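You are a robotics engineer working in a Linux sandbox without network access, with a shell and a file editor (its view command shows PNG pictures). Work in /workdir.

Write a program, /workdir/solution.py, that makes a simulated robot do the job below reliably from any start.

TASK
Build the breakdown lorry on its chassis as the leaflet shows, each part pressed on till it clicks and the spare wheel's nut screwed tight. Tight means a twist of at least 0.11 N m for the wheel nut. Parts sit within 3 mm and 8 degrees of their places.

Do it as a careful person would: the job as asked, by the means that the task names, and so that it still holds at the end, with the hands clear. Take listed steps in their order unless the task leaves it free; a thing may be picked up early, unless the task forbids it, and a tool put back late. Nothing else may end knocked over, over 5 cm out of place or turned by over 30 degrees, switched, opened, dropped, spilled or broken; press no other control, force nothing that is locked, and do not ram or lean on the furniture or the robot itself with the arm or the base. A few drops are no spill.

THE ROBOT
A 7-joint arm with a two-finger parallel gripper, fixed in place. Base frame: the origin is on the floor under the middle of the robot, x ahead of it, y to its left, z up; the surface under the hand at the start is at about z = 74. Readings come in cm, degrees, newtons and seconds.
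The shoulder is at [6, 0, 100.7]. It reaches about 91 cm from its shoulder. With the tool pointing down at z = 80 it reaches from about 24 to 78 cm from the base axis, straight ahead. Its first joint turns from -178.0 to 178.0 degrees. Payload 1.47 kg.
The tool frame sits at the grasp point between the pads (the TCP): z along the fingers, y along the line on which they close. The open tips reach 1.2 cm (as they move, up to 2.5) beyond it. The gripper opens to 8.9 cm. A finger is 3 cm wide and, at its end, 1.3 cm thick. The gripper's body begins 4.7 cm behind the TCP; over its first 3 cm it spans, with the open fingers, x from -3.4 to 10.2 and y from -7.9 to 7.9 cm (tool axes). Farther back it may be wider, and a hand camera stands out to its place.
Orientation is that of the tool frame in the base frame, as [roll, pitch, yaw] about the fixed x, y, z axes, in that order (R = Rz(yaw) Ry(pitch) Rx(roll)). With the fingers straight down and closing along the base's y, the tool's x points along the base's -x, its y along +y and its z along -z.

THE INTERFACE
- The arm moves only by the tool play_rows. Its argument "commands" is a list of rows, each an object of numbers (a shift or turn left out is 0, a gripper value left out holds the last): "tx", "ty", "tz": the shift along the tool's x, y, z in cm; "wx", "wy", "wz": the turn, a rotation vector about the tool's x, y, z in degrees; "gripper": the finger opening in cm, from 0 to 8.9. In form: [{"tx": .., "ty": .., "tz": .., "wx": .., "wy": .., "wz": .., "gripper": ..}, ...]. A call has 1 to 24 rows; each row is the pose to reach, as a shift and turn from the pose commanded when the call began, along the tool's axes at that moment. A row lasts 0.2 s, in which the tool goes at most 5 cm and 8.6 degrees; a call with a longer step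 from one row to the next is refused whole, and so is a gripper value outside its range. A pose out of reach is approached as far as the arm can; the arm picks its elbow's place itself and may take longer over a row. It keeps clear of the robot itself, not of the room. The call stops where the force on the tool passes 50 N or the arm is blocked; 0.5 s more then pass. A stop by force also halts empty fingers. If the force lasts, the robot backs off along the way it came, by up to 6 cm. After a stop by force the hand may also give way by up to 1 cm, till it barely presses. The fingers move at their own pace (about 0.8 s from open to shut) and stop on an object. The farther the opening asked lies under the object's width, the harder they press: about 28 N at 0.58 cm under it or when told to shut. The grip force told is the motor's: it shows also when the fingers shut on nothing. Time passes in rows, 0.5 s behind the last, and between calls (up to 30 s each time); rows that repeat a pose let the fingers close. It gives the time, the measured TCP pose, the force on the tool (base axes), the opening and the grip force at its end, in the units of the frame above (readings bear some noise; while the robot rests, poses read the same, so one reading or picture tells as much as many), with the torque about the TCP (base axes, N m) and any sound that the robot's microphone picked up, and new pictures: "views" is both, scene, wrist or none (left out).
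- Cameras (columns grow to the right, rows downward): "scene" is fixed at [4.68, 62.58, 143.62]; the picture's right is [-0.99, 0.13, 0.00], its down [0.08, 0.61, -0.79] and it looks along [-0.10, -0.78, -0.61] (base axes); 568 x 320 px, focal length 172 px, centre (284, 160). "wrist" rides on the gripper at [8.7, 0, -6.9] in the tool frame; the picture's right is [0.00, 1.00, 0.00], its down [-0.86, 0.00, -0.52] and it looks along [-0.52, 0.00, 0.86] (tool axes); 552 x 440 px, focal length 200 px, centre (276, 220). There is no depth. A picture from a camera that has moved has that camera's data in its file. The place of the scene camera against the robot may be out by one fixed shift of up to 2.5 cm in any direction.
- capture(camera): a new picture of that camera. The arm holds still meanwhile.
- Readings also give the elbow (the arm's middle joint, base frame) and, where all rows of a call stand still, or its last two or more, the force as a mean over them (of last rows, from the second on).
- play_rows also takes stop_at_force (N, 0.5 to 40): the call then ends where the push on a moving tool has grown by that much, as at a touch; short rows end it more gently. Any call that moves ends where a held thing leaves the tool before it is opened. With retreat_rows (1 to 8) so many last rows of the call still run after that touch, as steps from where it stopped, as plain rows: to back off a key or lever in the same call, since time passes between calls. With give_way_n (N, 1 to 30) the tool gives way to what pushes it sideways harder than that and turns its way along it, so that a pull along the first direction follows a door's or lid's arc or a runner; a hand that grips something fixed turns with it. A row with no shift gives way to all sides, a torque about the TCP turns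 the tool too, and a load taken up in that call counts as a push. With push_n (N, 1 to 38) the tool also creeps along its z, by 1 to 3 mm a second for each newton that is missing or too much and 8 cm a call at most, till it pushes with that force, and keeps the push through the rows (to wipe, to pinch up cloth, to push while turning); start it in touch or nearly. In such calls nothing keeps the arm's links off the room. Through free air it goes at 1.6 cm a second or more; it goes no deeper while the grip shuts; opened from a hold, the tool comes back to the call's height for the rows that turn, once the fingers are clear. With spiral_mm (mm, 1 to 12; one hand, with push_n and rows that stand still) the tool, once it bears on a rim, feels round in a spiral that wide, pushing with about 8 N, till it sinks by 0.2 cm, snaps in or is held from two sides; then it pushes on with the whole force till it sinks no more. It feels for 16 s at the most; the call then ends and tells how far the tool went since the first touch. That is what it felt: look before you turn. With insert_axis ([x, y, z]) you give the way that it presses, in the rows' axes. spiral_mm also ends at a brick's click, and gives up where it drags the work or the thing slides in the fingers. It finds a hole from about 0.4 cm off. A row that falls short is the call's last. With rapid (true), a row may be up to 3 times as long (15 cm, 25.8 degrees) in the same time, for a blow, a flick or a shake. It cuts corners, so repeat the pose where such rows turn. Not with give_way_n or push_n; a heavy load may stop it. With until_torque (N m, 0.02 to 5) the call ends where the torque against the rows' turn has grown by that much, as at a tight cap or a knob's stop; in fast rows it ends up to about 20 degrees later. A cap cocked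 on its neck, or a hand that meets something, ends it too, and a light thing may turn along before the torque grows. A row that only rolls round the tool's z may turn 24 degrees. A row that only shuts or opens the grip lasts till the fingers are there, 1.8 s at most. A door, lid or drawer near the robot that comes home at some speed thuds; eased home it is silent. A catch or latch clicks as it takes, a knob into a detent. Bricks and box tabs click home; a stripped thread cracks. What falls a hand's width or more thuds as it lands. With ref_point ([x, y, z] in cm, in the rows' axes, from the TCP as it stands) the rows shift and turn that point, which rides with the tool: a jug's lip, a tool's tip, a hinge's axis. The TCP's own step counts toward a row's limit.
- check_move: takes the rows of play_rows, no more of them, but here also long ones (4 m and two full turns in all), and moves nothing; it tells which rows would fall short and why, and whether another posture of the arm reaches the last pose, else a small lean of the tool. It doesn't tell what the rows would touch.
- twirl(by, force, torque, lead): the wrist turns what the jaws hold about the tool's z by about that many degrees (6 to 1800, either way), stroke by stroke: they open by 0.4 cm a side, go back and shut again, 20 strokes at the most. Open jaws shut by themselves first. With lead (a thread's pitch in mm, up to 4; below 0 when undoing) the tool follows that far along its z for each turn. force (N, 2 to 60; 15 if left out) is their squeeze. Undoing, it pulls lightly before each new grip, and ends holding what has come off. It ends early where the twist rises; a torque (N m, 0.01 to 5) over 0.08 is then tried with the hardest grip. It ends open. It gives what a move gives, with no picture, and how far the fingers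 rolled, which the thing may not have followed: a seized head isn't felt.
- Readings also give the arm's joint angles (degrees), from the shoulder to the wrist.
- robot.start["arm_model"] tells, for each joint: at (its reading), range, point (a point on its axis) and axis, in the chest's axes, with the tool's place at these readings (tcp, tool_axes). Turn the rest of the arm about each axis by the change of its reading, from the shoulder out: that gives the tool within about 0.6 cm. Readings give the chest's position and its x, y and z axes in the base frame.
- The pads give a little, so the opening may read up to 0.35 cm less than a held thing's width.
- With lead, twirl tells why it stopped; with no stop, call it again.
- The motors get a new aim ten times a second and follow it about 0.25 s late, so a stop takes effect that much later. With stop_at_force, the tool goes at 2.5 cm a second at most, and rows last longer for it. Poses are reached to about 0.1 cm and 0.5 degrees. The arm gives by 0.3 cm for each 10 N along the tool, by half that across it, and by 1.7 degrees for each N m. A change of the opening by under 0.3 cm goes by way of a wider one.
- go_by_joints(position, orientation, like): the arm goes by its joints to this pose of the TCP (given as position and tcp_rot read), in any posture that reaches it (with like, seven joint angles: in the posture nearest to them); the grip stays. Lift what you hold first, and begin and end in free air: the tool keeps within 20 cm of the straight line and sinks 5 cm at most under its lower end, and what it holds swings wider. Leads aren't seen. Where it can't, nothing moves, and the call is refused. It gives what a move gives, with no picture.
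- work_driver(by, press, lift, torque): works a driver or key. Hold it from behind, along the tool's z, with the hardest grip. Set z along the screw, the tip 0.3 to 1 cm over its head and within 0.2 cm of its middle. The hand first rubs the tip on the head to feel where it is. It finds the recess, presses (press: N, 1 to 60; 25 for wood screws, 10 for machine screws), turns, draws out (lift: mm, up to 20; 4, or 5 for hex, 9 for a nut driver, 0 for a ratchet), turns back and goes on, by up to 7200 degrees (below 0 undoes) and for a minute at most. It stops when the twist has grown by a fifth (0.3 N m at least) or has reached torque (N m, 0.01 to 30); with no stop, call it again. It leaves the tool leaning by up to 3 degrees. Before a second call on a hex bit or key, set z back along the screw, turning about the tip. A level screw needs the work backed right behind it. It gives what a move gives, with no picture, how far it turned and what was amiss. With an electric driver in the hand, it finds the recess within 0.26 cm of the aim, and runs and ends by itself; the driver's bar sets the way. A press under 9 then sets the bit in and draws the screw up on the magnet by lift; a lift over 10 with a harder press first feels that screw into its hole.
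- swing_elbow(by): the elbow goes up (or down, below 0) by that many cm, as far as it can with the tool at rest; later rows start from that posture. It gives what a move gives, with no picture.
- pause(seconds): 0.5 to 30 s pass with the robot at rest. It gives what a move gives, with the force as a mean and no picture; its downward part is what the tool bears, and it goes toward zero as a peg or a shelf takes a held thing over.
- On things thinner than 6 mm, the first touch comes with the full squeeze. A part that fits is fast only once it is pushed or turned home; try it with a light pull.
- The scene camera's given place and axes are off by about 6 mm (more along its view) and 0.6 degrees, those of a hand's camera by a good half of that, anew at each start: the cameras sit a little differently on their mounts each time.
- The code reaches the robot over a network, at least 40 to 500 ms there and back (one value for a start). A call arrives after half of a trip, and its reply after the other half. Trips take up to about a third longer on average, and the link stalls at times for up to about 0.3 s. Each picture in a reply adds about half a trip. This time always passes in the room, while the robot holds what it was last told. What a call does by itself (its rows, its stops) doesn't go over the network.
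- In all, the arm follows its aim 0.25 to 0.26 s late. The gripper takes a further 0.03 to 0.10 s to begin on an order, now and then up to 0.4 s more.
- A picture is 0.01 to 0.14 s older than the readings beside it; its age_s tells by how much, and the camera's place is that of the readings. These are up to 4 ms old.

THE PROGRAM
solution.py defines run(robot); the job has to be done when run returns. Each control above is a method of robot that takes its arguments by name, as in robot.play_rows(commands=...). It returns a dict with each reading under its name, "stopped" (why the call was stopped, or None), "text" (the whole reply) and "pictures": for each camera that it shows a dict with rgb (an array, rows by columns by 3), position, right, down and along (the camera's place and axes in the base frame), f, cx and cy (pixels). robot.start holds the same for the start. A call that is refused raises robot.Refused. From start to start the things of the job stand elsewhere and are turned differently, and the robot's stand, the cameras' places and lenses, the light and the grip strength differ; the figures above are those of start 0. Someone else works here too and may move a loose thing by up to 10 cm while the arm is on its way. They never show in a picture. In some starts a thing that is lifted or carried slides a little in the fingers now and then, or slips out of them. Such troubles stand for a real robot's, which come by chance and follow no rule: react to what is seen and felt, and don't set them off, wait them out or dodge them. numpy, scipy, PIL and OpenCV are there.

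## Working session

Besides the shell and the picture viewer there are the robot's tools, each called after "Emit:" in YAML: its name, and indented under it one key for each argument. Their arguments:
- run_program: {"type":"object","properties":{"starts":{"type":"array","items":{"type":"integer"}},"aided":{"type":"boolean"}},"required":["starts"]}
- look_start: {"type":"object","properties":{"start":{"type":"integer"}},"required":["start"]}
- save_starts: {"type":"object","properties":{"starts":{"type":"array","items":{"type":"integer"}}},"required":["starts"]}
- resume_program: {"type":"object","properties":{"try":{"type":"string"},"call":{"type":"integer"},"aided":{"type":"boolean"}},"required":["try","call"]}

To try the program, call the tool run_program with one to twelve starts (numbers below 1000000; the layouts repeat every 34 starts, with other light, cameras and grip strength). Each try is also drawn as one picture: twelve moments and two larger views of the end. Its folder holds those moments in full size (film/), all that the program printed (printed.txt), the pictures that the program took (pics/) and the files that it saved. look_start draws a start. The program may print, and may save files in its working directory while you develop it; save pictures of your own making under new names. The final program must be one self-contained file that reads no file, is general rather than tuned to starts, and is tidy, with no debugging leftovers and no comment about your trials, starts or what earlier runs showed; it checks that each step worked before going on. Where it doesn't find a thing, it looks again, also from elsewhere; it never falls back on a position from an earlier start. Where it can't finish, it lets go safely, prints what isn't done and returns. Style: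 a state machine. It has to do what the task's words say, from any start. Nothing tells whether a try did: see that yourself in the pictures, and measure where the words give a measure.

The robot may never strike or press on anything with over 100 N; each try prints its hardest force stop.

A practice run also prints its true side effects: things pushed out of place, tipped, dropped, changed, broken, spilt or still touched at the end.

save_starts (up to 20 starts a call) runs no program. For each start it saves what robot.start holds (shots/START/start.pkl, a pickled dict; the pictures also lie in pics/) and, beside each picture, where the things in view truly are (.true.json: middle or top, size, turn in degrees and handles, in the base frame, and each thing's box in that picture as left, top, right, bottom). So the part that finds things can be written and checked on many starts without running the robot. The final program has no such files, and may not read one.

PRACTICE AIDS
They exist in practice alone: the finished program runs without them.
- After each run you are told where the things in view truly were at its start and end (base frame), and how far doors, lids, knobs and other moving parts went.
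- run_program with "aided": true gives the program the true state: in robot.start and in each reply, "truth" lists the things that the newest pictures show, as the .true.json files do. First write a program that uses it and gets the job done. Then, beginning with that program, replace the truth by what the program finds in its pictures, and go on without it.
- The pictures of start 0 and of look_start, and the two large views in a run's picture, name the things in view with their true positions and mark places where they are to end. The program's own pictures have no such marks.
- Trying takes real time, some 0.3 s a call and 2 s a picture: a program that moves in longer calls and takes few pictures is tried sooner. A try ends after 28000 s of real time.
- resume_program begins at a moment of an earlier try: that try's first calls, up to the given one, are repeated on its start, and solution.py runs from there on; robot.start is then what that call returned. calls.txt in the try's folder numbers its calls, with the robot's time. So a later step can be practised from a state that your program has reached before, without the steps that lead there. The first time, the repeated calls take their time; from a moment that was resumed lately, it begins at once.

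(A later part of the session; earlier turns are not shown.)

```bash
cd /workdir; cat src/e_bench.py
```

```text
# ----------------------------------------------------------------- the bench

CELL = 0.6
GRID = np.stack(np.meshgrid(np.arange(-20, 105, CELL), np.arange(-100, 100, CELL), [TABLE], indexing="ij"), -1)[:, :, 0]
SEEN, SURE = 0.45, 0.56
CLEAR_LEAD = 30
LEAFLET_DISTANCE, LEAFLET_MARGIN = 21, 2


def cell_of(points):
    return tuple(np.clip(np.rint((points - GRID[0, 0])[:, :2] / CELL).astype(int), 0, np.array(GRID.shape[:2]) - 1).T)


class Part:
    """A loose part, with the verdict on its latest sighting."""

    def __init__(self, kind, at, score=0.0, weight=0.0):
        self.kind, self.at, self.score, self.weight = kind, at, score, weight

    @property
    def middle(self):
        return apply(self.at, self.kind.shape.middle)

    @property
    def body(self):
        return self.kind.shape, self.at

    def share_within(self, shape, at, skin):
        """How much of the part lies in a shape, or less than the skin outside it."""
        if np.linalg.norm(self.middle - apply(at, shape.middle)) > self.kind.shape.radius + shape.radius:
            return 0
        return (shape.depth(apply(inv(at) @ self.at, self.kind.shape.cloud[::3])) < skin).mean()

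    def overlaps(self, other):
        pairs = (self, other), (other, self)
        stacked = any(a.middle[2] > apply(b.at, b.kind.shape.vertices)[:, 2].max() for a, b in pairs)
        return not stacked and max(a.share_within(b.kind.hull, b.at, 0.05) for a, b in pairs) > 0.15


def largest_patches(mask, least_area):
    """Convex outlines, in grid indices, of the patches of a mask; the largest comes first."""
    mask = cv2.morphologyEx(mask.astype(np.uint8), cv2.MORPH_OPEN, np.ones((3, 3), np.uint8))
    outlines = [cv2.convexHull(o) for o in cv2.findContours(mask, cv2.RETR_EXTERNAL, cv2.CHAIN_APPROX_SIMPLE)[0]]
    return sorted([o for o in outlines if cv2.contourArea(o) * CELL ** 2 > least_area], key=cv2.contourArea)[::-1]


class Bench:
    """What is known of the table: the trays, the chassis with what is mounted on it, and the loose parts."""

    def __init__(self):
        self.chassis = self.stand = self.table = None
        self.trays, self.loose, self.mirages, self.tried = [], [], [], []
        self.rebuild([])

    def rebuild(self, mounted):
        """Sets the (kind, place) pairs that the lorry consists of; the leaflet's other steps are left to do."""
        self.mounted = mounted
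        self.built = Shape(chassis_solids() + [(colour, apply(at, corners)) for kind, at in mounted
                                               for colour, corners in kind.solids], 0.2)
        self.steps_left = [(KINDS[name], pose(place)) for name, place in LEAFLET
                           if not any(kind.name == name and np.allclose(at[:3, 3], place) for kind, at in mounted)]

    def mount(self, part, place):
        """Counts a loose part to the lorry."""
        self.loose.remove(part)
        self.tried.clear()
        self.rebuild(self.mounted + [(part.kind, place)])

    def dismiss(self, part):
        """Forgets a loose part, and is slower to believe in it there again."""
        self.loose.remove(part)
        self.mirages.append((part.kind, part.middle))

    # ---- what stands where

    def lorry(self):
        return [] if self.chassis is None else [(self.built, self.chassis), (UNDERCARRIAGE, self.chassis)]

    def bodies(self, but=None):
        return self.lorry() + self.trays + [part.body for part in self.loose if part is not but]

    def points_near(self, point, reach, but=None):
        """Points on everything that stands within reach of a point, seen from above."""
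        clouds = [apply(at, shape.cloud) for shape, at in self.bodies(but)
                  if np.hypot(*(apply(at, shape.middle) - point)[:2]) < reach + shape.radius]
        points = np.vstack(clouds + [np.zeros((0, 3))])
        return points[np.hypot(*(points - point)[:, :2].T) < reach]

    def relief(self, reach, but=None):
        """For each cell of the grid, the highest top within reach."""
        tops = np.full(GRID.shape[:2], TABLE, np.float32)
        points = self.points_near(GRID[0, 0], np.inf, but)
        np.maximum.at(tops, cell_of(points), points[:, 2])
        return cv2.dilate(tops, cv2.getStructuringElement(cv2.MORPH_ELLIPSE, (2 * round(reach / CELL) + 1,) * 2))

    def floor(self, points):
        """The height of the table, a tray or the plinth at some points."""
        slabs = [(at, rim.high[:2] - 0.4, TRAY_FLOOR) for rim, at in self.trays]
        slabs += [(at, PLINTH_SIZE / 2, PLINTH_HEIGHT) for _, at in self.lorry()[:1]]
        raised = np.zeros(points.shape[:-1])
        for at, half, height in slabs:
            raised = np.maximum(raised, height * (np.abs(apply(inv(at), points)[..., :2]) < half).all(-1))
        return TABLE + raised

    def under_lorry(self, margin=0):
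        """The cells of the grid that the deck and the wheels stand over."""
        local = np.abs(apply(inv(self.chassis), GRID)[..., :2]) - margin
        return (local < (13, 6.8)).all(2) | (local < (15.3, 4)).all(2)

    def way_out(self, points):
        """The shortest shift, nearly level, that takes some points out from under the deck and the wheels."""
        local = apply(inv(self.chassis), points)

        def room(start, end):
            swept = (local + np.linspace(start, end, 12)[:, None]).reshape(-1, 3)
            return min(shape.depth(swept).min() for shape in (UNDERCARRIAGE, CHASSIS_OUTLINE))

        if local[:, 2].mean() < -1.5 and room(Z, DECK_HEIGHT * Z) < 0:
            for distance, way in itertools.product(np.arange(1, 12, 0.5), (Y, -Y, X, -X)):
                out = distance * way + 0.4 * Z
                if room(out, out + DECK_HEIGHT * Z) > 0.25 and room(unit(out), out) > -0.2:
                    return self.chassis[:3, :3] @ out
        return np.zeros(3)

    def past_leaflet(self, points):
        """How far points lie behind the leaflet, which leans back behind the place where the lorry was first seen."""
        if self.stand is None:
            return np.full(points.shape[:-1], -np.inf)
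        local = apply(inv(self.stand), points)
        behind = -np.sign(inv(self.stand)[1, 3]) * local[..., 1] - LEAFLET_DISTANCE - 0.25 * (points[..., 2] - TABLE)
        return np.where((np.abs(local[..., 0]) < 30) & (points[..., 2] < 103), behind, -np.inf)

    def free_spots(self, part):
        """A few places within easy reach where a part can be put down well clear of everything else."""
        free = self.table & (self.past_leaflet(GRID) < -LEAFLET_MARGIN) & (self.relief(0, part) <= TABLE)
        room = cv2.distanceTransform(free.astype(np.uint8), cv2.DIST_L2, 5) * CELL
        merit = np.minimum(room, 11) - 0.4 * np.maximum(np.abs(np.linalg.norm(GRID[..., :2], axis=2) - 56) - 8, 0)
        merit -= 0.02 * np.linalg.norm(GRID - part.middle, axis=2) + 99 * (room < part.kind.shape.radius + 1.5)
        spots = []
        while len(spots) < 3 and merit.max() > -20:
            spot = GRID.reshape(-1, 3)[merit.argmax()]
            spots.append(np.r_[spot[:2], self.floor(spot)])
            merit[np.linalg.norm(GRID - spot, axis=2) < 12] = -99
        return spots

    # ---- reading the pictures

    def plan_view(self, views, layer, height=0.0, bodies=()):
        """A layer of the pictures laid on the table and averaged; zero where none of them shows it."""
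        total, weight = np.zeros(GRID.shape[:2]), np.full(GRID.shape[:2], 1e-12)
        for view in views:
            pixels = view.project(GRID + height * Z)
            share = view.pick(view.free > view.cover(bodies), pixels) / ((GRID - view.eye) ** 2).sum(2) ** 2
            total, weight = total + share * view.pick(layer(view), pixels), weight + share
        return total / weight

    def find_table(self, views):
        patches = largest_patches(self.plan_view(views, lambda view: view.bare) > 0.4, 1000)
        if patches:
            top = cv2.fillConvexPoly(np.zeros(GRID.shape[:2], np.uint8), patches[0], 1)
            self.table = cv2.erode(top, np.ones((5, 5))) > 0
        return bool(patches)

    def find_trays(self, views):
        green, neutral = COLOURS.index("tray"), COLOURS.index("table")
        greenness = self.plan_view(views, lambda view: view.paints[green] - view.paints[neutral], 0.8, self.lorry())
        self.trays = []
        for outline in largest_patches((greenness > 0) & self.table, 200):
            (column, row), _, angle = cv2.minAreaRect(outline)
            centre = GRID[0, 0] + CELL * np.array([row, column, 0])
            near = sorted(views, key=lambda view: np.linalg.norm(view.eye - centre))[:6]
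            fits = [track(near, TRAY_OUTLINE, pose(centre, rot(Z * (turn - angle))), self.lorry()) for turn in (0, 90)]
            self.trays.append((TRAY_RIM, max(fits, key=lambda pair: pair[1])[0]))

    def track_trays(self, views):
        others = self.lorry() + [part.body for part in self.loose]
        for k, (_, at) in enumerate(self.trays):
            if near := self.best_views(views, TRAY_OUTLINE, at, reach=40, least=0.5):
                moved, share = track(near, TRAY_OUTLINE, at, others)
                unmoved = confirmed([Edges(view, TRAY_OUTLINE, at, 1.5, others) for view in near])
                if share > max(0.5, unmoved + 0.2) and apart(at, moved)[0] > 0.55:
                    self.trays[k] = TRAY_RIM, moved

    def sights(self, views, cells, bodies):
        """Each view with its clear pixels and the cells for which it is among the three nearest."""
        clear = [view.free > view.cover(bodies) for view in views]
        distance = np.array([np.where(view.pick(mask, view.project(cells + Z)), np.linalg.norm(cells - view.eye, axis=1), np.inf)
                             for view, mask in zip(views, clear)])
        chosen = (distance <= np.sort(distance, axis=0)[min(2, len(views) - 1)]) & (distance < 65)
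        return [(view, mask, np.flatnonzero(mine)) for view, mask, mine in zip(views, clear, chosen) if mine.any()]

    @staticmethod
    def best_views(views, shape, at, others=(), reach=65, least=0.3):
        """The three views that show a shape best, from within reach and by no less than a share of it."""
        points, rated = apply(at, shape.skin[::len(shape.skin) // 30]), []
        for view in views:
            distance = np.linalg.norm(view.eye - apply(at, shape.middle))
            share = view.shows(points, others).mean() if distance < reach else 0
            rated += [(distance / share ** 2, view)] if share > least else []
        return [view for _, view in sorted(rated, key=lambda pair: pair[0])[:3]]

    def find_chassis(self, views):
        inner = cv2.erode(self.table.astype(np.uint8), np.ones((15, 15), np.uint8)) > 0
        dark = self.plan_view(views, lambda view: view.paints[COLOURS.index("black")], 3)
        cells = GRID[::2, ::2][(inner & (cv2.blur(dark, (45, 45)) > 0.06))[::2, ::2]] + DECK_HEIGHT * Z
        if not len(cells):
            return False
        attitudes, found = [spin(Z, yaw) for yaw in range(0, 180, 4)], []
        for at in likely_poses(self.sights(views, cells, []), CHASSIS_OUTLINE, attitudes, cells, 3):
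            near = self.best_views(views, self.built, at)
            for turn in (0, 180):
                guess = snap_to(near, self.built, at @ spin(Z, turn), twist_grid((1.2, 1.2, 0, 0, 0, 3)))
                guess = fit(near, self.built, guess, stiffness((1, 1, 0.001, 0.01, 0.01, 3)))[0]
                found.append((judge(near, self.built, guess)[0] + judge(near, CHASSIS_OUTLINE, guess)[0], guess))
        self.chassis = max(found, key=lambda pair: pair[0])[1] if found else None
        return bool(found)

    def busy(self, views, bodies):
        """The cells of the table on which all the pictures show something that is not yet accounted for."""
        def layer(view):
            return cv2.dilate(np.maximum(1.5 * np.abs(view.grain), 1 - 2 * view.bare).clip(0, 1), np.ones((5, 5)))

        open_table = self.table & (self.past_leaflet(GRID) < 0) & ~self.under_lorry()
        return open_table & (self.plan_view(views, layer, 1.0, bodies) > 0.6)

    @staticmethod
    def verdict(views, kind, at, others):
        score, weight = judge(views, kind.shape, at, others)
        return Part(kind, at, score ** 0.8 * stands_out(views, kind.shape, at, others) ** 0.2, weight)

    def sighting(self, views, kind, at, others):
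        """A part fitted near a rough pose by sliding and turning it on its floor."""
        if not views:
            return Part(kind, at)
        at = snap_to(views, kind.shape, at, twist_grid((0.5, 0.5, 0, 0, 0, 9), 5), others, 6)
        at = fit(views, kind.shape, at, stiffness((1, 1, 0.003, 0.02, 0.02, 5)), others, (3, 2, 1.5))[0]
        return self.verdict(views, kind, at, others)

    def leaning(self, views, part, others):
        """A part fitted freely, since it may lean on something."""
        shape, at = part.kind.shape, part.at
        if not views:
            return Part(part.kind, at)
        for spans, reach in (((0.8, 0.8, 0.8, 18, 18, 9), 14), ((0.3, 0.3, 0.3, 7, 7, 4), 7)):
            twists = twist_grid(spans, 5)
            twists[:, :3] += np.cross(np.radians(twists[:, 3:]), at[:3, 3] - apply(at, shape.middle))
            at = snap_to(views, shape, at, twists, others, reach)
        at = fit(views, shape, at, stiffness((1, 1, 1, 8, 8, 5)), others, (4, 3, 2, 1.5, 1.5))[0]
        sunk = apply(at, shape.vertices)[:, 2].min() < TABLE - 0.3
        return Part(part.kind, at) if sunk else self.verdict(views, part.kind, at, others)

    def candidates(self, views, kinds, toppled, cells, masks, bodies):
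        """Sightings of some kinds on some cells, upright only or lying anyhow; pixels under the masks are left out."""
        sights, found = self.sights(views, cells, masks), []
        for kind in sorted(set(kinds), key=lambda kind: kind.name):
            tinted = np.zeros(len(cells))
            for view, _, mine in sights:
                tint = cv2.dilate(view.paints[kind.paints].astype(np.float32).max(0), np.ones((9, 9)))
                tinted[mine] += view.pick(tint, view.project(cells[mine] + Z))
            keep = tinted > 0.4
            if not keep.any():
                continue
            kept = [(view, clear, (np.cumsum(keep) - 1)[mine[keep[mine]]]) for view, clear, mine in sights if keep[mine].any()]
            step = 10 if kind.shape.radius > 4 else 15
            attitudes = [spin(Z, yaw) @ rest for rest in (kind.rests if toppled else kind.rests[:1])
                         for yaw in range(0, 360 // kind.turns if abs(rest[2, 2]) > 0.99 else 360, step)]
            for at in likely_poses(kept, kind.shape, attitudes, cells[keep], 3 + 2 * kinds.count(kind) + 3 * toppled):
                found.append(self.sighting(self.best_views(views, kind.shape, at, bodies), kind, at, bodies))
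        return found

    def has_room(self, part):
        fixed = any(part.share_within(shape, at, -0.1) > 0.1 for shape, at in self.lorry() + self.trays)
        return not fixed and not any(part.overlaps(other) for other in self.loose)

    def accept(self, found, least):
        """Takes the best sightings of missing kinds for loose parts."""
        for part in sorted(found, key=lambda part: -part.score):
            misled = any(kind is part.kind and np.linalg.norm(part.middle - spot) < 2 for kind, spot in self.mirages)
            if part.score > least + 0.1 * misled and part.kind in self.missing() and self.has_room(part):
                self.loose.append(part)

    def find_parts(self, views, least):
        """Looks on the table for the missing parts: first for upright ones, then for ones that lie or lean anyhow."""
        found = []
        for toppled in (False, True):
            if self.missing():
                cells = GRID[self.busy(views, self.bodies())]
                cells[:, 2] = self.floor(cells)
                found += self.candidates(views, self.missing(), toppled, cells, self.bodies(), self.bodies())
                self.accept(found, least if toppled else SURE)
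        self.try_leaning(views, found, least)

    def find_on_top(self, views, near):
        """Looks for the missing parts on top of the lorry and of the loose parts near a point."""
        around = np.linalg.norm((GRID - near)[..., :2], axis=2) < 22
        cells = np.vstack([np.c_[GRID[around][:, :2], self.relief(reach)[around]] for reach in (0.6, 1.8)])
        cells = np.unique(cells[cells[:, 2] > TABLE + 3].round(1), axis=0)
        found = self.candidates(views, self.missing(), True, cells, [], self.bodies()) if len(cells) else []
        for kind, place in self.steps_left[:1]:
            at, others = self.chassis @ place, self.bodies()
            found.append(self.sighting(self.best_views(views, kind.shape, at, others), kind, at, others))
        self.accept(found, SURE)
        self.try_leaning(views, found, SEEN + 0.05)

    def find_under_lorry(self, views):
        cells = GRID[self.under_lorry(margin=1.5)]
        cells[:, 2] = self.floor(cells)
        found = self.candidates(views, self.missing(), True, cells, [(self.built, self.chassis)], self.bodies())
        self.accept(found, SEEN + 0.05)
        self.try_leaning(views, found, SEEN)

    def try_leaning(self, views, found, least):
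        hopeful = [part for part in found if part.kind in self.missing() and part.score > 0.25
                   and not any(part.overlaps(other) for other in self.loose)]
        hopeful = sorted(hopeful, key=lambda part: -part.score)[:4]
        others = self.bodies()
        self.accept([self.leaning(self.best_views(views, *part.body, others), part, others) for part in hopeful], least + 0.05)

    def missing(self):
        """The kinds that the leaflet still asks for and that are not among the loose parts."""
        kinds = [kind for kind, _ in self.steps_left]
        for part in self.loose:
            kinds.remove(part.kind)
        return kinds

    def review(self, views, least, wanted=None):
        """Checks the trays and loose parts that the pictures should show, and looks for the parts that are missing."""
        self.track_trays(views)
        for part in list(self.loose):
            others = self.bodies(but=part)
            if near := self.best_views(views, *part.body, others, 40, 0.7):
                sighting = self.sighting(near, part.kind, part.at, others)
                if sighting.score < (max(SEEN - 0.05, part.score - 0.25) if part is wanted else SEEN - 0.1):
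                    self.loose.remove(part)
                elif sighting.score > SURE and np.linalg.norm(sighting.middle - part.middle) > 0.3:
                    part.at = sighting.at
        self.find_parts(views, least)

    def study(self, views, part, thorough):
        """Settles which way round a part lies, and how, from close pictures. Returns how clear the choice was."""
        kind, others = part.kind, self.bodies(but=part)
        floor, lowest = self.floor(part.middle), apply(part.at, kind.shape.vertices)[:, 2].min()
        if lowest > floor + 1.5:
            floor, thorough = lowest, True
        cells = GRID[np.linalg.norm((GRID - part.middle)[..., :2], axis=2) < 2.2] + Z * (floor - TABLE)
        starts = [part.at] + [found.at for found in self.candidates(views, [kind], True, cells, others, others)]
        rivals = [self.sighting(views, kind, at, others) for at in starts]
        best = max(rivals, key=lambda rival: rival.weight)
        rivals += [self.sighting(views, kind, kind.standing(attitude, best.middle, floor), others)
                   for attitude in kind.look_alikes(best.at)]
        rivals.sort(key=lambda rival: -rival.weight)
        for flat in rivals[:6 if thorough or rivals[0].score < SURE else 1]:
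            free = self.leaning(views, flat, others)
            if between(free.at[2, :3], flat.at[2, :3]) > 5 or abs(free.middle[2] - flat.middle[2]) > 0.25:
                free.weight -= 10 + 0.05 * abs(free.weight)
                rivals.append(free)
        for rival in rivals:
            rival.weight += 15 * (rival.at[2, 2] > 0.99)
        rivals = sorted(rivals, key=lambda rival: -rival.weight)
        twin = min(kind.twins, key=lambda twin: apart(rivals[0].at @ twin, part.at)[1])
        part.at, part.score = rivals[0].at @ twin, rivals[0].score
        return rivals[0].weight - max((rival.weight for rival in rivals if not kind.same(rival.at, part.at)), default=-np.inf)

    def shows_mounted(self, views, part, place):
        """The score of a part at a place on the lorry."""
        return judge(views, part.kind.shape, self.chassis @ place, self.bodies(but=part))[0]

    def still_mounted(self, views):
        """The mounted parts that the pictures show in their places, or cannot show."""
        bodies, kept = [(kind.shape, self.chassis @ place) for kind, place in self.mounted], []
        for body, pair in zip(bodies, self.mounted):
            others = [other for other in bodies if other is not body]
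            hidden = sum(Edges(view, *body, 1.5, others).size.sum() for view in views) < 50 * len(views)
            kept += [pair] if hidden or judge(views, *body, others)[0] > 0.42 else []
        return kept

    def track_chassis(self, views, others):
        """Follows the small shifts of the chassis, which stands loose on the table. Returns whether it is seen."""
        at, share = track(views, self.built, self.chassis, others + self.bodies()[2:])
        if share > 0.38:
            self.chassis = at
        return share > 0.38
```

```bash
cd /workdir; cat src/c_arm.py src/f_plan.py
```

```text
# ------------------------------------------------------------------- the arm

OPEN = 8.9
STAND_OFF = pose(-5.5 * Z)
FOREARM_GIRTH = 10.8
CAMERA_MOUNT = pose((8.66, 0, -6.95), rot((-24.42, -24.42, 87.62)))


def tip_reach(gap):
    """How far the fingertips stand out beyond the tool point; the fingers swing on 5.5 cm links."""
    return np.sqrt(5.5 ** 2 - (gap / 2 - 0.9) ** 2) - 3.0


def finger_solids(gap):
    tip, solids = tip_reach(gap), []
    for s in SIDES:
        outline = [(0.6, 1.0), (1.25, 1.4), (1.6, 3.9), (3.4, 5.6), (3.4, 9), (0.3, 9), (0.3, 3.9)]
        solids.append(("black", box(3.0, (s * gap / 2, s * (gap / 2 + 0.62)), (tip - 3.9, tip))))
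        solids.append(("black", np.array([(a * (0.6 if back < 3 else 1.5), s * (gap / 2 + out), tip - back)
                                          for a in SIDES for out, back in outline])))
    return solids


def body_clearance(points):
    """The least distance of points (tool frame) from the gripper's body, the camera and the box opposite it."""
    x, y, z = points[:, 0], np.abs(points[:, 1]), points[:, 2]
    body = np.maximum.reduce([-3.5 - x, x - 10.4, y - 7.9, z + 4.7])
    return np.minimum(body, np.maximum.reduce([-6.2 - x, x, y - 3, z + 7.5])).min()


def hand_clearance(points, shut, opened):
    """The least distance of points (tool frame) from the hand, its fingers anywhere between two gaps."""
    if not len(points):
        return np.inf
    x, y, z = points[:, 0], np.abs(points[:, 1]), points[:, 2]
    back = tip_reach(shut) - z
    wedge = (y - opened / 2 - np.minimum(0.65 + 0.5 * np.maximum(back, 0), 3.5)) * 0.9
    finger = np.maximum.reduce([np.abs(x) - 1.5, shut / 2 - y, wedge, -back])
    return min(finger.min(), body_clearance(points) - 0.3)


def hand_corners(shut, opened):
    return np.vstack([box(3.0, opened + 1.3, (0, tip_reach(shut))), box((-3.5, 10.4), 15.8, (-12, -4.7)), (-6.2, 0, -7.5)])


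def hand_outline(gap):
    """Points a few cm apart that bound the fingertips, the gripper's body and the wrist."""
    grids = [((-1.5, 1.5), (-5, -1.7, 1.7, 5), [tip_reach(gap)]), ((-3.5, 1, 5.7, 10.4), (-7.9, -4, 0, 4, 7.9), (-4.7, -12)),
             ((-5, 0, 5), (-5, 0, 5), (-18, -25)), ([-6.2], [0], (-7.5, -13))]
    return np.array([point for grid in grids for point in itertools.product(*grid)])


class Blocked(Exception):
    """A move did not get where it should."""


class Dropped(Exception):
    """The held part has left the fingers."""


class Arm:
    """Kinematics and moves. Every move is reckoned from the measured pose."""

    def __init__(self, robot):
        self.robot = robot
        model, chest = robot.start["arm_model"], np.array(robot.start["chest position"])
        self.rest, self.limits = np.array(model["at"]), np.array(model["range"]) + (5, -5)
        self.pivots, self.axes = model["point"] + chest, unit(np.array(model["axis"]))
        tool_axes = Rotation.from_matrix(np.array(model["tool_axes"]).T).as_matrix()
        self.rest_pose = pose(model["tcp"] + chest, tool_axes)
        self.shoulder, elbow, wrist = self.pivots[[1, 3, 5]]
        self.full_stretch = np.linalg.norm(elbow - self.shoulder) + np.linalg.norm(wrist - elbow)
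        local = apply(inv(self.rest_pose), wrist)
        self.wrist_back, self.wrist_aside = -local[2], np.hypot(*local[:2])
        self.sounds = Counter()
        self._read(robot.start)

    def _read(self, reply):
        self.reply = reply
        self.pose = pose(reply["position"], Rotation.from_euler("xyz", reply["tcp_rot"], degrees=True).as_matrix())
        self.gap, self.joints = reply["finger_gap"], np.array(reply["joint angles"])
        self.sounds.update({sound: str(reply.get("heard")).count(sound) for sound in ("snap", "pop")})
        return reply

    def call(self, control, **arguments):
        try:
            reply = self._read(getattr(self.robot, control)(**arguments))
        except self.robot.Refused as refusal:
            raise Blocked(f"{control} was refused: {refusal}") from None
        if "left the tool" in reply["text"]:
            raise Dropped()
        return reply

    def forward(self, joints):
        """The tool's pose, and a point on each joint's axis and its direction."""
        chain, pivots, axes = np.eye(4), [], []
        for pivot, axis, angle in zip(self.pivots, self.axes, joints - self.rest):
            pivots.append(apply(chain, pivot))
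            axes.append(chain[:3, :3] @ axis)
            turn = rot(axis * angle)
            chain = chain @ pose(pivot - turn @ pivot, turn)
        return chain @ self.rest_pose, np.array(pivots), np.array(axes)

    def wrist(self, tool):
        """Where the tool's axis passes the wrist, seen from the shoulder."""
        return tool[:3, 3] - self.wrist_back * tool[:3, 2] - self.shoulder

    def wrist_joint(self, tool):
        """The wrist joint, which lies beside the tool's axis, seen from the shoulder."""
        wrist, axis = self.wrist(tool), tool[:3, 2]
        return wrist - self.wrist_aside * unit(wrist - axis * (wrist @ axis))

    def spare_reach(self, tool):
        return self.full_stretch - np.linalg.norm(self.wrist_joint(tool))

    def forearm(self, tool):
        """The centres of two balls that hold the wrist and the bulge of the forearm."""
        return self.shoulder + np.outer((1, 0.85), self.wrist_joint(tool)) + np.outer((0, 2), Z)

    def solve(self, target, at_ease=True):
        """Joint angles for a pose with the elbow up, or None where the arm cannot come there, or not at ease."""
        wrist = self.wrist(target)
        if self.spare_reach(target) < 0.35 or np.hypot(*wrist[:2]) < 19:
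            return None
        bearing = heading(wrist)
        level = aligning(target[:3, 2], -Z) @ target[:3, 0]
        joints = np.array([bearing, 10, 0, 100, 0, 70, np.clip(wrap(bearing - heading(level)), -170, 170)])
        ease = np.array([1, 1, 0.2, 1, 1, 1, 1])
        for _ in range(40):
            now, pivots, axes = self.forward(joints)
            error = np.r_[target[:3, 3] - now[:3, 3], 30 * np.radians(rotvec(target @ inv(now)))]
            if np.linalg.norm(error) < 0.03:
                return joints if not at_ease or joints[3] > 27 and joints[5] > 8 and abs(joints[2]) < 15 else None
            jacobian = np.c_[np.cross(axes, now[:3, 3] - pivots), 30 * axes].T * ease
            step = np.degrees(jacobian.T @ np.linalg.solve(jacobian @ jacobian.T + 4 * np.eye(6), error)) * ease
            joints = np.clip(joints + step / max(1, np.abs(step).max() / 25), *self.limits.T)
        return None

    def within_reach(self, target):
        """The pose, drawn in towards the robot or pushed out as far as it takes to reach it."""
        outward = unit((target[:3, 3] - self.shoulder) * (1, 1, 0))
        way = -outward if np.hypot(*(target[:3, 3] - self.shoulder)[:2]) > 45 else outward
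        for distance in np.arange(0, 24, 1.5):
            if self.solve(shifted(target, way * distance)) is not None:
                return shifted(target, way * distance)
        raise Blocked("out of reach")

    def play(self, path, gap=None, **options):
        """Plays the poses of a path as rows, in as many calls as it takes."""
        views = options.pop("views", "none")
        for first in range(0, len(path), 20):
            rows = []
            for target in path[first:first + 20]:
                local = inv(self.pose) @ target
                row = dict(zip(("tx", "ty", "tz", "wx", "wy", "wz"), np.r_[local[:3, 3], rotvec(local)].tolist()))
                rows.append(row if gap is None else {**row, "gripper": float(np.clip(gap, 0, OPEN))})
            last = first + 20 >= len(path)
            self.call("play_rows", commands=rows, views=views if last else "none", **options)
            if self.reply["stopped"] or not last and apart(self.pose, path[first + 19])[0] > 1:
                break
        return self.reply

    @staticmethod
    def line(start, end, pace=3.5):
        distance, angle = apart(start, end)
        count = int(max(distance / pace, angle / 7.5)) + 1
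        twist = np.r_[end[:3, 3] - start[:3, 3], rotvec(end @ inv(start))]
        return [nudged(start, twist * k / count) for k in range(1, count + 1)]

    def arc(self, start, end):
        """A path round the robot's base; the wrist turns the way that its joints allow."""
        joints, goal = self.joints, self.solve(end, at_ease=False)
        if goal is None:
            raise Blocked("out of reach")
        a, b = start[:3, 3] - self.shoulder, end[:3, 3] - self.shoulder
        off_start = rotvec(start @ inv(self.forward(joints)[0]))
        dense = []
        for t in np.linspace(0, 1, 121)[1:]:
            radius = np.hypot(*a[:2]) * (1 - t) + np.hypot(*b[:2]) * t
            at = rot(Z * (heading(a) + t * wrap(heading(b) - heading(a)))) @ (radius, 0, a[2] * (1 - t) + b[2] * t)
            turn = rot(off_start * (1 - t)) @ self.forward(joints + t * (goal - joints))[0][:3, :3]
            dense.append(pose(self.shoulder + at, turn))
        path = [start]
        for here, ahead in zip(dense, dense[1:]):
            distance, angle = apart(path[-1], ahead)
            if distance > 3.6 or angle > 7:
                path.append(here)
        return path[1:] + [end]

    def follow(self, path, gap=None, **options):
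        """Plays a path to its end, or raises Blocked."""
        self.play(path + path[-1:], gap, **options)
        distance, angle = apart(self.pose, path[-1])
        if self.reply["stopped"] or distance > 0.8 or angle > 3:
            raise Blocked(self.reply["stopped"] or f"the arm fell short by {distance:.1f} cm and {angle:.0f} degrees")

    def move(self, target, gap=None, pace=3.5, **options):
        self.follow(self.line(self.pose, target, pace), gap, **options)

    def settle(self, target, tolerance=0.05):
        """Takes up the small error that is left after a move."""
        for _ in range(3):
            distance, angle = apart(self.pose, target)
            if distance < tolerance and angle < 0.35:
                break
            self.move(target, pace=1)

    def set_gap(self, gap, **options):
        self.play([self.pose] * 4, gap, **options)

    def unfold(self, target):
        """Goes by the joints into the plain elbow-up posture."""
        target = self.within_reach(target)
        angles = Rotation.from_matrix(target[:3, :3]).as_euler("xyz", degrees=True)
        self.call("go_by_joints", position=target[:3, 3].tolist(), orientation=angles.tolist(),
                  like=self.solve(target).tolist())



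# ------------------------------------------------------------ choosing grasps

SKEWS = sorted(itertools.product(range(-30, 31, 10), (0, -15, 15, -28, 28, -38, 38)), key=np.linalg.norm)[1:]


class Grasp:
    """A way to hold a part: the tool's pose in the part's frame and the width between the pads.

    The hand may come in askew, in another pose and round a wider span; the part may then swivel as the fingers shut.
    """

    def __init__(self, tool, width, quality=0, entry=None, span=None):
        self.tool, self.width, self.quality = tool, width, quality
        self.entry, self.span = (tool, width) if entry is None else (entry, span)


def grasps_about(kind, axis, corners, angle, flaw=0):
    """Grasps that close along one axis of a part, the fingers turned by an angle about it."""
    y = np.eye(3)[axis]
    z = rot(y * angle) @ (-Z if axis < 2 else X)
    x = np.cross(y, z)
    low, high = corners.min(0), corners.max(0)
    width, centre = high[axis] - low[axis], (low + high) / 2
    face = np.array(list(itertools.product(*[[centre[k]] if k == axis else np.arange(low[k] + 0.05, high[k], 0.1)
                                             for k in range(3)]))) - centre
    across, down = face @ x, face @ z
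    own = (kind.shape.cloud - centre) @ np.c_[x, y, z]
    wide = np.vstack([own[np.abs(own[:, 1]) > width / 2 + 0.1] + s * 0.4 * X for s in SIDES])
    weight = (kind.shape.skin.mean(0) - centre) @ x
    sides = [0] if kind.round and angle == 0 and axis < 2 else np.arange(-2, 2.1, 0.4)
    for depth, side in itertools.product((0.7, 0.9, 1.1, 1.3, 1.6, 1.9, 2.3, 2.8), sides):
        tip = down.min() + depth
        touched = (np.abs(across - side) < 1.5) & (down < tip)
        if touched.sum() < 55 or tip > down.max() + 0.2:
            continue
        offset = np.array([side, 0, tip - tip_reach(width)])
        lever = abs(across[touched].mean() - weight)
        quality = min(touched.sum() / 100, 4) ** 0.5 - 0.3 * lever - 0.1 * abs(side) - 0.5 * (width > 7.5) - flaw
        for sign in SIDES:
            flip = np.array([sign, sign, 1])
            if body_clearance((own - offset) * flip) > 0.3 and hand_clearance((wide - offset) * flip, width, width + 1) > 0.2:
                yield Grasp(pose(centre + np.c_[x, y, z] @ offset, np.c_[x, y, z] * flip), width, quality)


@cache
def mounting_grasps(kind):
    """The grasps whose fingers lean little from the part's downward axis."""
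    angles = [0] if kind.round else range(-20, 21, 10)
    return [grasp for (axis, corners), angle in itertools.product(kind.grips, angles) if axis < 2
            for grasp in grasps_about(kind, axis, corners, angle)]


@cache
def grasps_of(kind):
    """All grasps of a part."""
    return [grasp for grips, flaw in ((kind.grips, 0), (kind.spare_grips, 0.7)) for axis, corners in grips
            for angle in range(-170, 181, 10) for grasp in grasps_about(kind, axis, corners, angle, flaw)]


def lean(tool):
    return np.degrees(np.arccos(np.clip(-tool[2, 2], -1, 1)))


class Station:
    """A part in one pose among its surroundings; tells how well the hand fits there with a grasp."""

    def __init__(self, arm, bench, at, but=None, least=0.6):
        self.arm, self.bench, self.at, self.least = arm, bench, at, least
        points = bench.points_near(at[:3, 3], 55, but)
        self.points = points[np.hypot(*(points - at[:3, 3])[:, :2].T) < np.where(points[:, 2] > TABLE + 4, 27, 20)]
        self.tall = points[points[:, 2] > TABLE + 4][::3]
        self.farthest = np.clip(bench.past_leaflet(at[:3, 3]) + 1.5, -LEAFLET_MARGIN, -0.3)
        self.postures = {}

    def clearance(self, tool, width, opened):
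        corners = apply(tool, hand_corners(width, opened))
        if self.bench.past_leaflet(corners).max() > self.farthest:
            return -1
        heights = corners[:, 2] - np.maximum(self.bench.floor(corners), self.bench.floor(tool[:3, 3]))
        return min(heights.min(), hand_clearance(apply(inv(tool), self.points), width, opened))

    def forearm_room(self, tool):
        balls = np.vstack([self.arm.forearm(p) for p in (tool, tool @ STAND_OFF)])
        return np.linalg.norm(self.tall[:, None] - balls, axis=2).min(initial=99) - FOREARM_GIRTH

    def strain(self, tool):
        """How awkward the arm's posture is, from about 0 to 1; None where it cannot come there or has no room."""
        key = (*tool[:3, :2].round(1).ravel(), *(tool[:3, 3] // 1.5))
        if key not in self.postures:
            room = self.forearm_room(tool)
            joints = [self.arm.solve(p) for p in (tool, tool @ STAND_OFF, shifted(tool, 7 * Z))] if room > 0 else [None]
            self.postures[key] = None if any(j is None for j in joints) else (
                (joints[0][6] / 170) ** 4 + max(1 - joints[2][5] / 30, 0) + max(1 - room / 2, 0))
        return self.postures[key]

    def merit(self, tool, width, span=None):
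        """At most zero; None where the grasp cannot be used, or has been tried twice."""
        if span is None and abs(tool[2, 1]) > 0.35 or lean(tool) > 62 or self.arm.spare_reach(tool) < 0:
            return None
        tried = sum(np.linalg.norm((tool - old)[:3, 3]) < 3 and (tool * old)[:3, 2].sum() > 0.96
                    and abs((tool * old)[:3, 1].sum()) > 0.96 for old in self.bench.tried)
        room = self.clearance(tool, width, (span or width) + self.least) if tried < 2 else 0
        strain = self.strain(tool) if room > 0.14 else None
        return None if strain is None else -2 * max(0.45 - room, 0) - 0.2 * max(1 - room, 0) - 0.6 * strain - 0.4 * tried

    def square(self, tool, width):
        """The merit of coming in squarely, and that grasp; or None."""
        merit = self.merit(self.at @ tool, width)
        return None if merit is None else (merit, Grasp(tool, width))

    def askew(self, kind, tool, width):
        """The merit of the least skew with which the hand fits, and that grasp; or None."""
        square, tip = self.at @ tool, tip_reach(width)
        pinch, level = apply(square, Z * (tip - 0.5)), unit(np.cross(square[:3, 1], Z))
        for roll, yaw in SKEWS:
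            entry = pose(pinch, rot(Z * yaw) @ rot(level * roll)) @ pose(-pinch) @ square
            if self.arm.spare_reach(entry) < 0.4:
                continue
            own = apply(inv(entry) @ self.at, kind.shape.cloud)
            beside = own[np.abs(own[:, 0]) < 1.7]
            sides = beside[beside[:, 2] < tip - 0.45, 1]
            if len(sides) and min(sides.max(), -sides.min()) > 0.3 * width and body_clearance(own) > 0.3:
                span = max(2 * np.abs(beside[beside[:, 2] < tip + 0.2, 1]).max(), width)
                merit = self.merit(entry, width, span) if span < OPEN - 0.6 else None
                if merit is not None:
                    return merit - 0.03 * np.hypot(roll, yaw), Grasp(tool, width, 0, inv(self.at) @ entry, span)
        return None

    def opening(self, tool, width, most):
        """The widest gap, up to so much more than the width, that leaves the fingers some room."""
        room = min(self.clearance(tool, width, width + self.least), 0.4) - 0.02
        roomy = [e for e in (0.6, 0.8, 1.0, 1.4, 1.8) if e <= most and self.clearance(tool, width, width + e) > room]
        return min(width + max(roomy + [0.5]), OPEN)


class Plan:
    """Take a part with a grasp to a goal: its place in the chassis' frame, or a pose from which it settles into a rest."""

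    def __init__(self, grasp, goal, rest=None):
        self.grasp, self.goal, self.rest, self.final = grasp, goal, rest, rest is None


def plan_mounting(arm, bench, part, place, but):
    """The best grasp that serves both where the part lies and at its place on the lorry, or None."""
    pick, goal = Station(arm, bench, part.at, but), Station(arm, bench, bench.chassis @ place, but, least=0)
    best, top = None, -np.inf
    least_turn = min(apart(part.at, goal.at @ twin)[1] for twin in part.kind.twins)
    for grasp in sorted(mounting_grasps(part.kind), key=lambda grasp: 0.04 * lean(grasp.tool) - grasp.quality):
        promise = grasp.quality - 0.04 * lean(grasp.tool)
        if promise < top + 0.02:
            break
        picks = [(pick.merit(part.at @ twin @ grasp.tool, grasp.width), k) for k, twin in enumerate(part.kind.twins)]
        picks = [pair for pair in picks if pair[0] is not None]
        if not picks or promise + max(picks)[0] < top:
            continue
        for twin in part.kind.twins:
            at_goal = goal.merit(goal.at @ twin @ grasp.tool, grasp.width)
            for at_pick, k in picks if at_goal is not None else ():
                first = part.kind.twins[k]
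                merit = promise + at_pick + at_goal - 0.002 * (apart(part.at @ first, goal.at @ twin)[1] - least_turn)
                if merit > top:
                    top, best = merit, Plan(Grasp(first @ grasp.tool, grasp.width, merit), place @ twin @ inv(first))
    return best


def plan_pressing(arm, bench, kind, place):
    """The tool pose in which the tips of the shut fingers bear on a mounted part and on nothing else; or None."""
    at, own, tip = bench.chassis @ place, kind.shape.cloud, tip_reach(0)
    station, tools = Station(arm, bench, at), []
    for spot, yaw in itertools.product(((0, 0), (-1, 0), (0, 1.2)), range(0, 360, 90)):
        under = own[(np.abs((own[:, :2] - spot) @ rot(Z * yaw)[:2, :2]) < (1.5, 0.65)).all(1)]
        tool = at @ pose((*spot, under[:, 2].max(initial=0) + tip), facing_down(yaw))
        if len(under) and station.merit(shifted(tool, 0.4 * Z), 0) is not None:
            tools.append((tool[2, 3] + 0.3 * np.hypot(*spot), tool))
    return min(tools, key=lambda pair: pair[0])[1] if tools else None


class Stance:
    """An attitude in which a part can be let go so that it settles into a rest, and the grasps that allow it."""

    def __init__(self, kind, rest, settled, axis, tilt):
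        self.rest, self.settled, self.tilt = rest, settled, tilt
        self.at = self.tipped(kind, axis, tilt)
        self.usable = bare_table_grasps(kind, self.at) & (np.abs(grasp_table(kind)[0][:, axis, 1]) > 0.9)
        heights = [apply(self.tipped(kind, axis, tilt * more), kind.shape.skin.mean(0))[2] for more in (1.4, 1.5)]
        self.usable &= heights[1] >= heights[0]

    def tipped(self, kind, axis, tilt):
        at = spin(self.settled[:3, axis], tilt) @ self.settled
        return shifted(at, -Z * apply(at, kind.shape.vertices)[:, 2].min())


@cache
def grasp_table(kind):
    """Of all a part's grasps: the tool's axes, the hand's corners and the quality."""
    grasps = grasps_of(kind)
    corners = [apply(grasp.tool, hand_corners(grasp.width, grasp.width + 0.6)) for grasp in grasps]
    return np.array([g.tool[:3, :3] for g in grasps]), np.array(corners), np.array([g.quality for g in grasps])


def bare_table_grasps(kind, at):
    axes, corners, _ = grasp_table(kind)
    up = at[2, :3]
    room = (corners @ up).min(1) - (kind.shape.vertices @ up).min()
    return (room > 0.22) & (axes[:, :, 2] @ up < -np.cos(np.radians(62))) & (np.abs(axes[:, :, 1] @ up) < 0.35)


@cache
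def stances_of(kind):
    """All stances of a part, and for each rest the number of moves that it takes to stand the part upright."""
    stances = [Stance(kind, index, rest @ twin, axis, tilt)
               for index, rest in enumerate(kind.rests) for twin in kind.twins[:None if index else 1]
               for axis in range(3) if abs((rest @ twin)[2, axis]) < 0.2 for tilt in (0, -10, 10, -20, 20)]
    stances = [stance for stance in stances if stance.usable.any()]
    moves = [0] + [9] * (len(kind.rests) - 1)
    for _ in range(3):
        for start, end in itertools.product(stances, stances):
            if not start.tilt and moves[end.rest] + 1 < moves[start.rest] and (start.usable & end.usable).any():
                moves[start.rest] = moves[end.rest] + 1
    return stances, moves


def set_down_choices(kind, at):
    """(twin, grasp, stance, moves left): those that leave the fewest moves, and of them the safest, come first."""
    stances, moves = stances_of(kind)
    axes, _, quality = grasp_table(kind)
    choices = []
    for twin, stance in itertools.product(kind.twins, stances):
        index = np.flatnonzero(bare_table_grasps(kind, at @ twin) & stance.usable)
        upright = -axes[index, :, 2] @ ((at @ twin)[2, :3] + stance.at[2, :3])
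        merit = quality[index] + 0.8 * upright - 0.015 * abs(stance.tilt) - 10 * moves[stance.rest]
        choices += [(m, twin, grasps_of(kind)[i], stance, moves[stance.rest]) for m, i in zip(merit, index)]
    return sorted(choices, key=lambda choice: -choice[0])


def plan_set_down(arm, bench, part, place, askew=False):
    """A move to a free spot, from where the part is nearer to being mounted at its place; or None."""
    kind, pick = part.kind, Station(arm, bench, part.at, part)
    choices, tried = [], Counter()
    for merit, twin, grasp, stance, left in set_down_choices(kind, part.at):
        if len(choices) > 80 or choices and merit < max(choice[0] for choice in choices):
            break
        attitude = tuple((twin @ grasp.tool)[:3, :3].round(2).ravel())
        tried[attitude] += not stance.tilt
        if not askew or not stance.tilt and tried[attitude] < 5:
            tool = twin @ grasp.tool
            way = pick.askew(kind, tool, grasp.width) if askew else pick.square(tool, grasp.width)
            choices += [(merit + way[0], twin, way[1], stance, left)] if way else []
    for _, twin, grasp, stance, left in sorted(choices, key=lambda choice: -choice[0])[:3]:
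        for plan in landings(arm, bench, part, grasp, stance.at @ inv(twin), stance.settled @ inv(twin))[:12]:
            if place is None or can_go_on(arm, bench, Part(kind, plan.rest), part, place, left):
                return plan
    return None


def plan_shift(arm, bench, part, grasp):
    """A move to a free spot for a part that is pinched askew, just as it lies; or None."""
    lying = part.kind.standing(part.at, np.zeros(3), 0)
    plans = landings(arm, bench, part, Grasp(grasp.entry, grasp.width), lying, lying, grasp.span)
    return plans[0] if plans else None


def landings(arm, bench, part, grasp, carried, settled, span=None):
    """Plans to let a part go on a free spot in one attitude, from which it settles into another; the best come first."""
    plans = []
    for spot, yaw in itertools.product(bench.free_spots(part), range(0, 360, 30)):
        frame = pose(spot, rot(Z * yaw)) @ pose(apply(settled, part.kind.shape.middle) * (-1, -1, 0))
        goal = frame @ carried
        merit = Station(arm, bench, goal, part).merit(goal @ grasp.tool, grasp.width, span)
        if merit is not None:
            plans.append((merit - 0.002 * np.linalg.norm(spot - part.middle), Plan(grasp, goal, frame @ settled)))
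    return [plan for _, plan in sorted(plans, key=lambda pair: -pair[0])]


def can_go_on(arm, bench, moved, part, place, left):
    if not left:
        return plan_mounting(arm, bench, moved, place, part) is not None
    pick = Station(arm, bench, moved.at, part)
    return any(pick.merit(moved.at @ twin @ grasp.tool, grasp.width) is not None
               for _, twin, grasp, _, after in set_down_choices(moved.kind, moved.at)[:200] if after < left)
```

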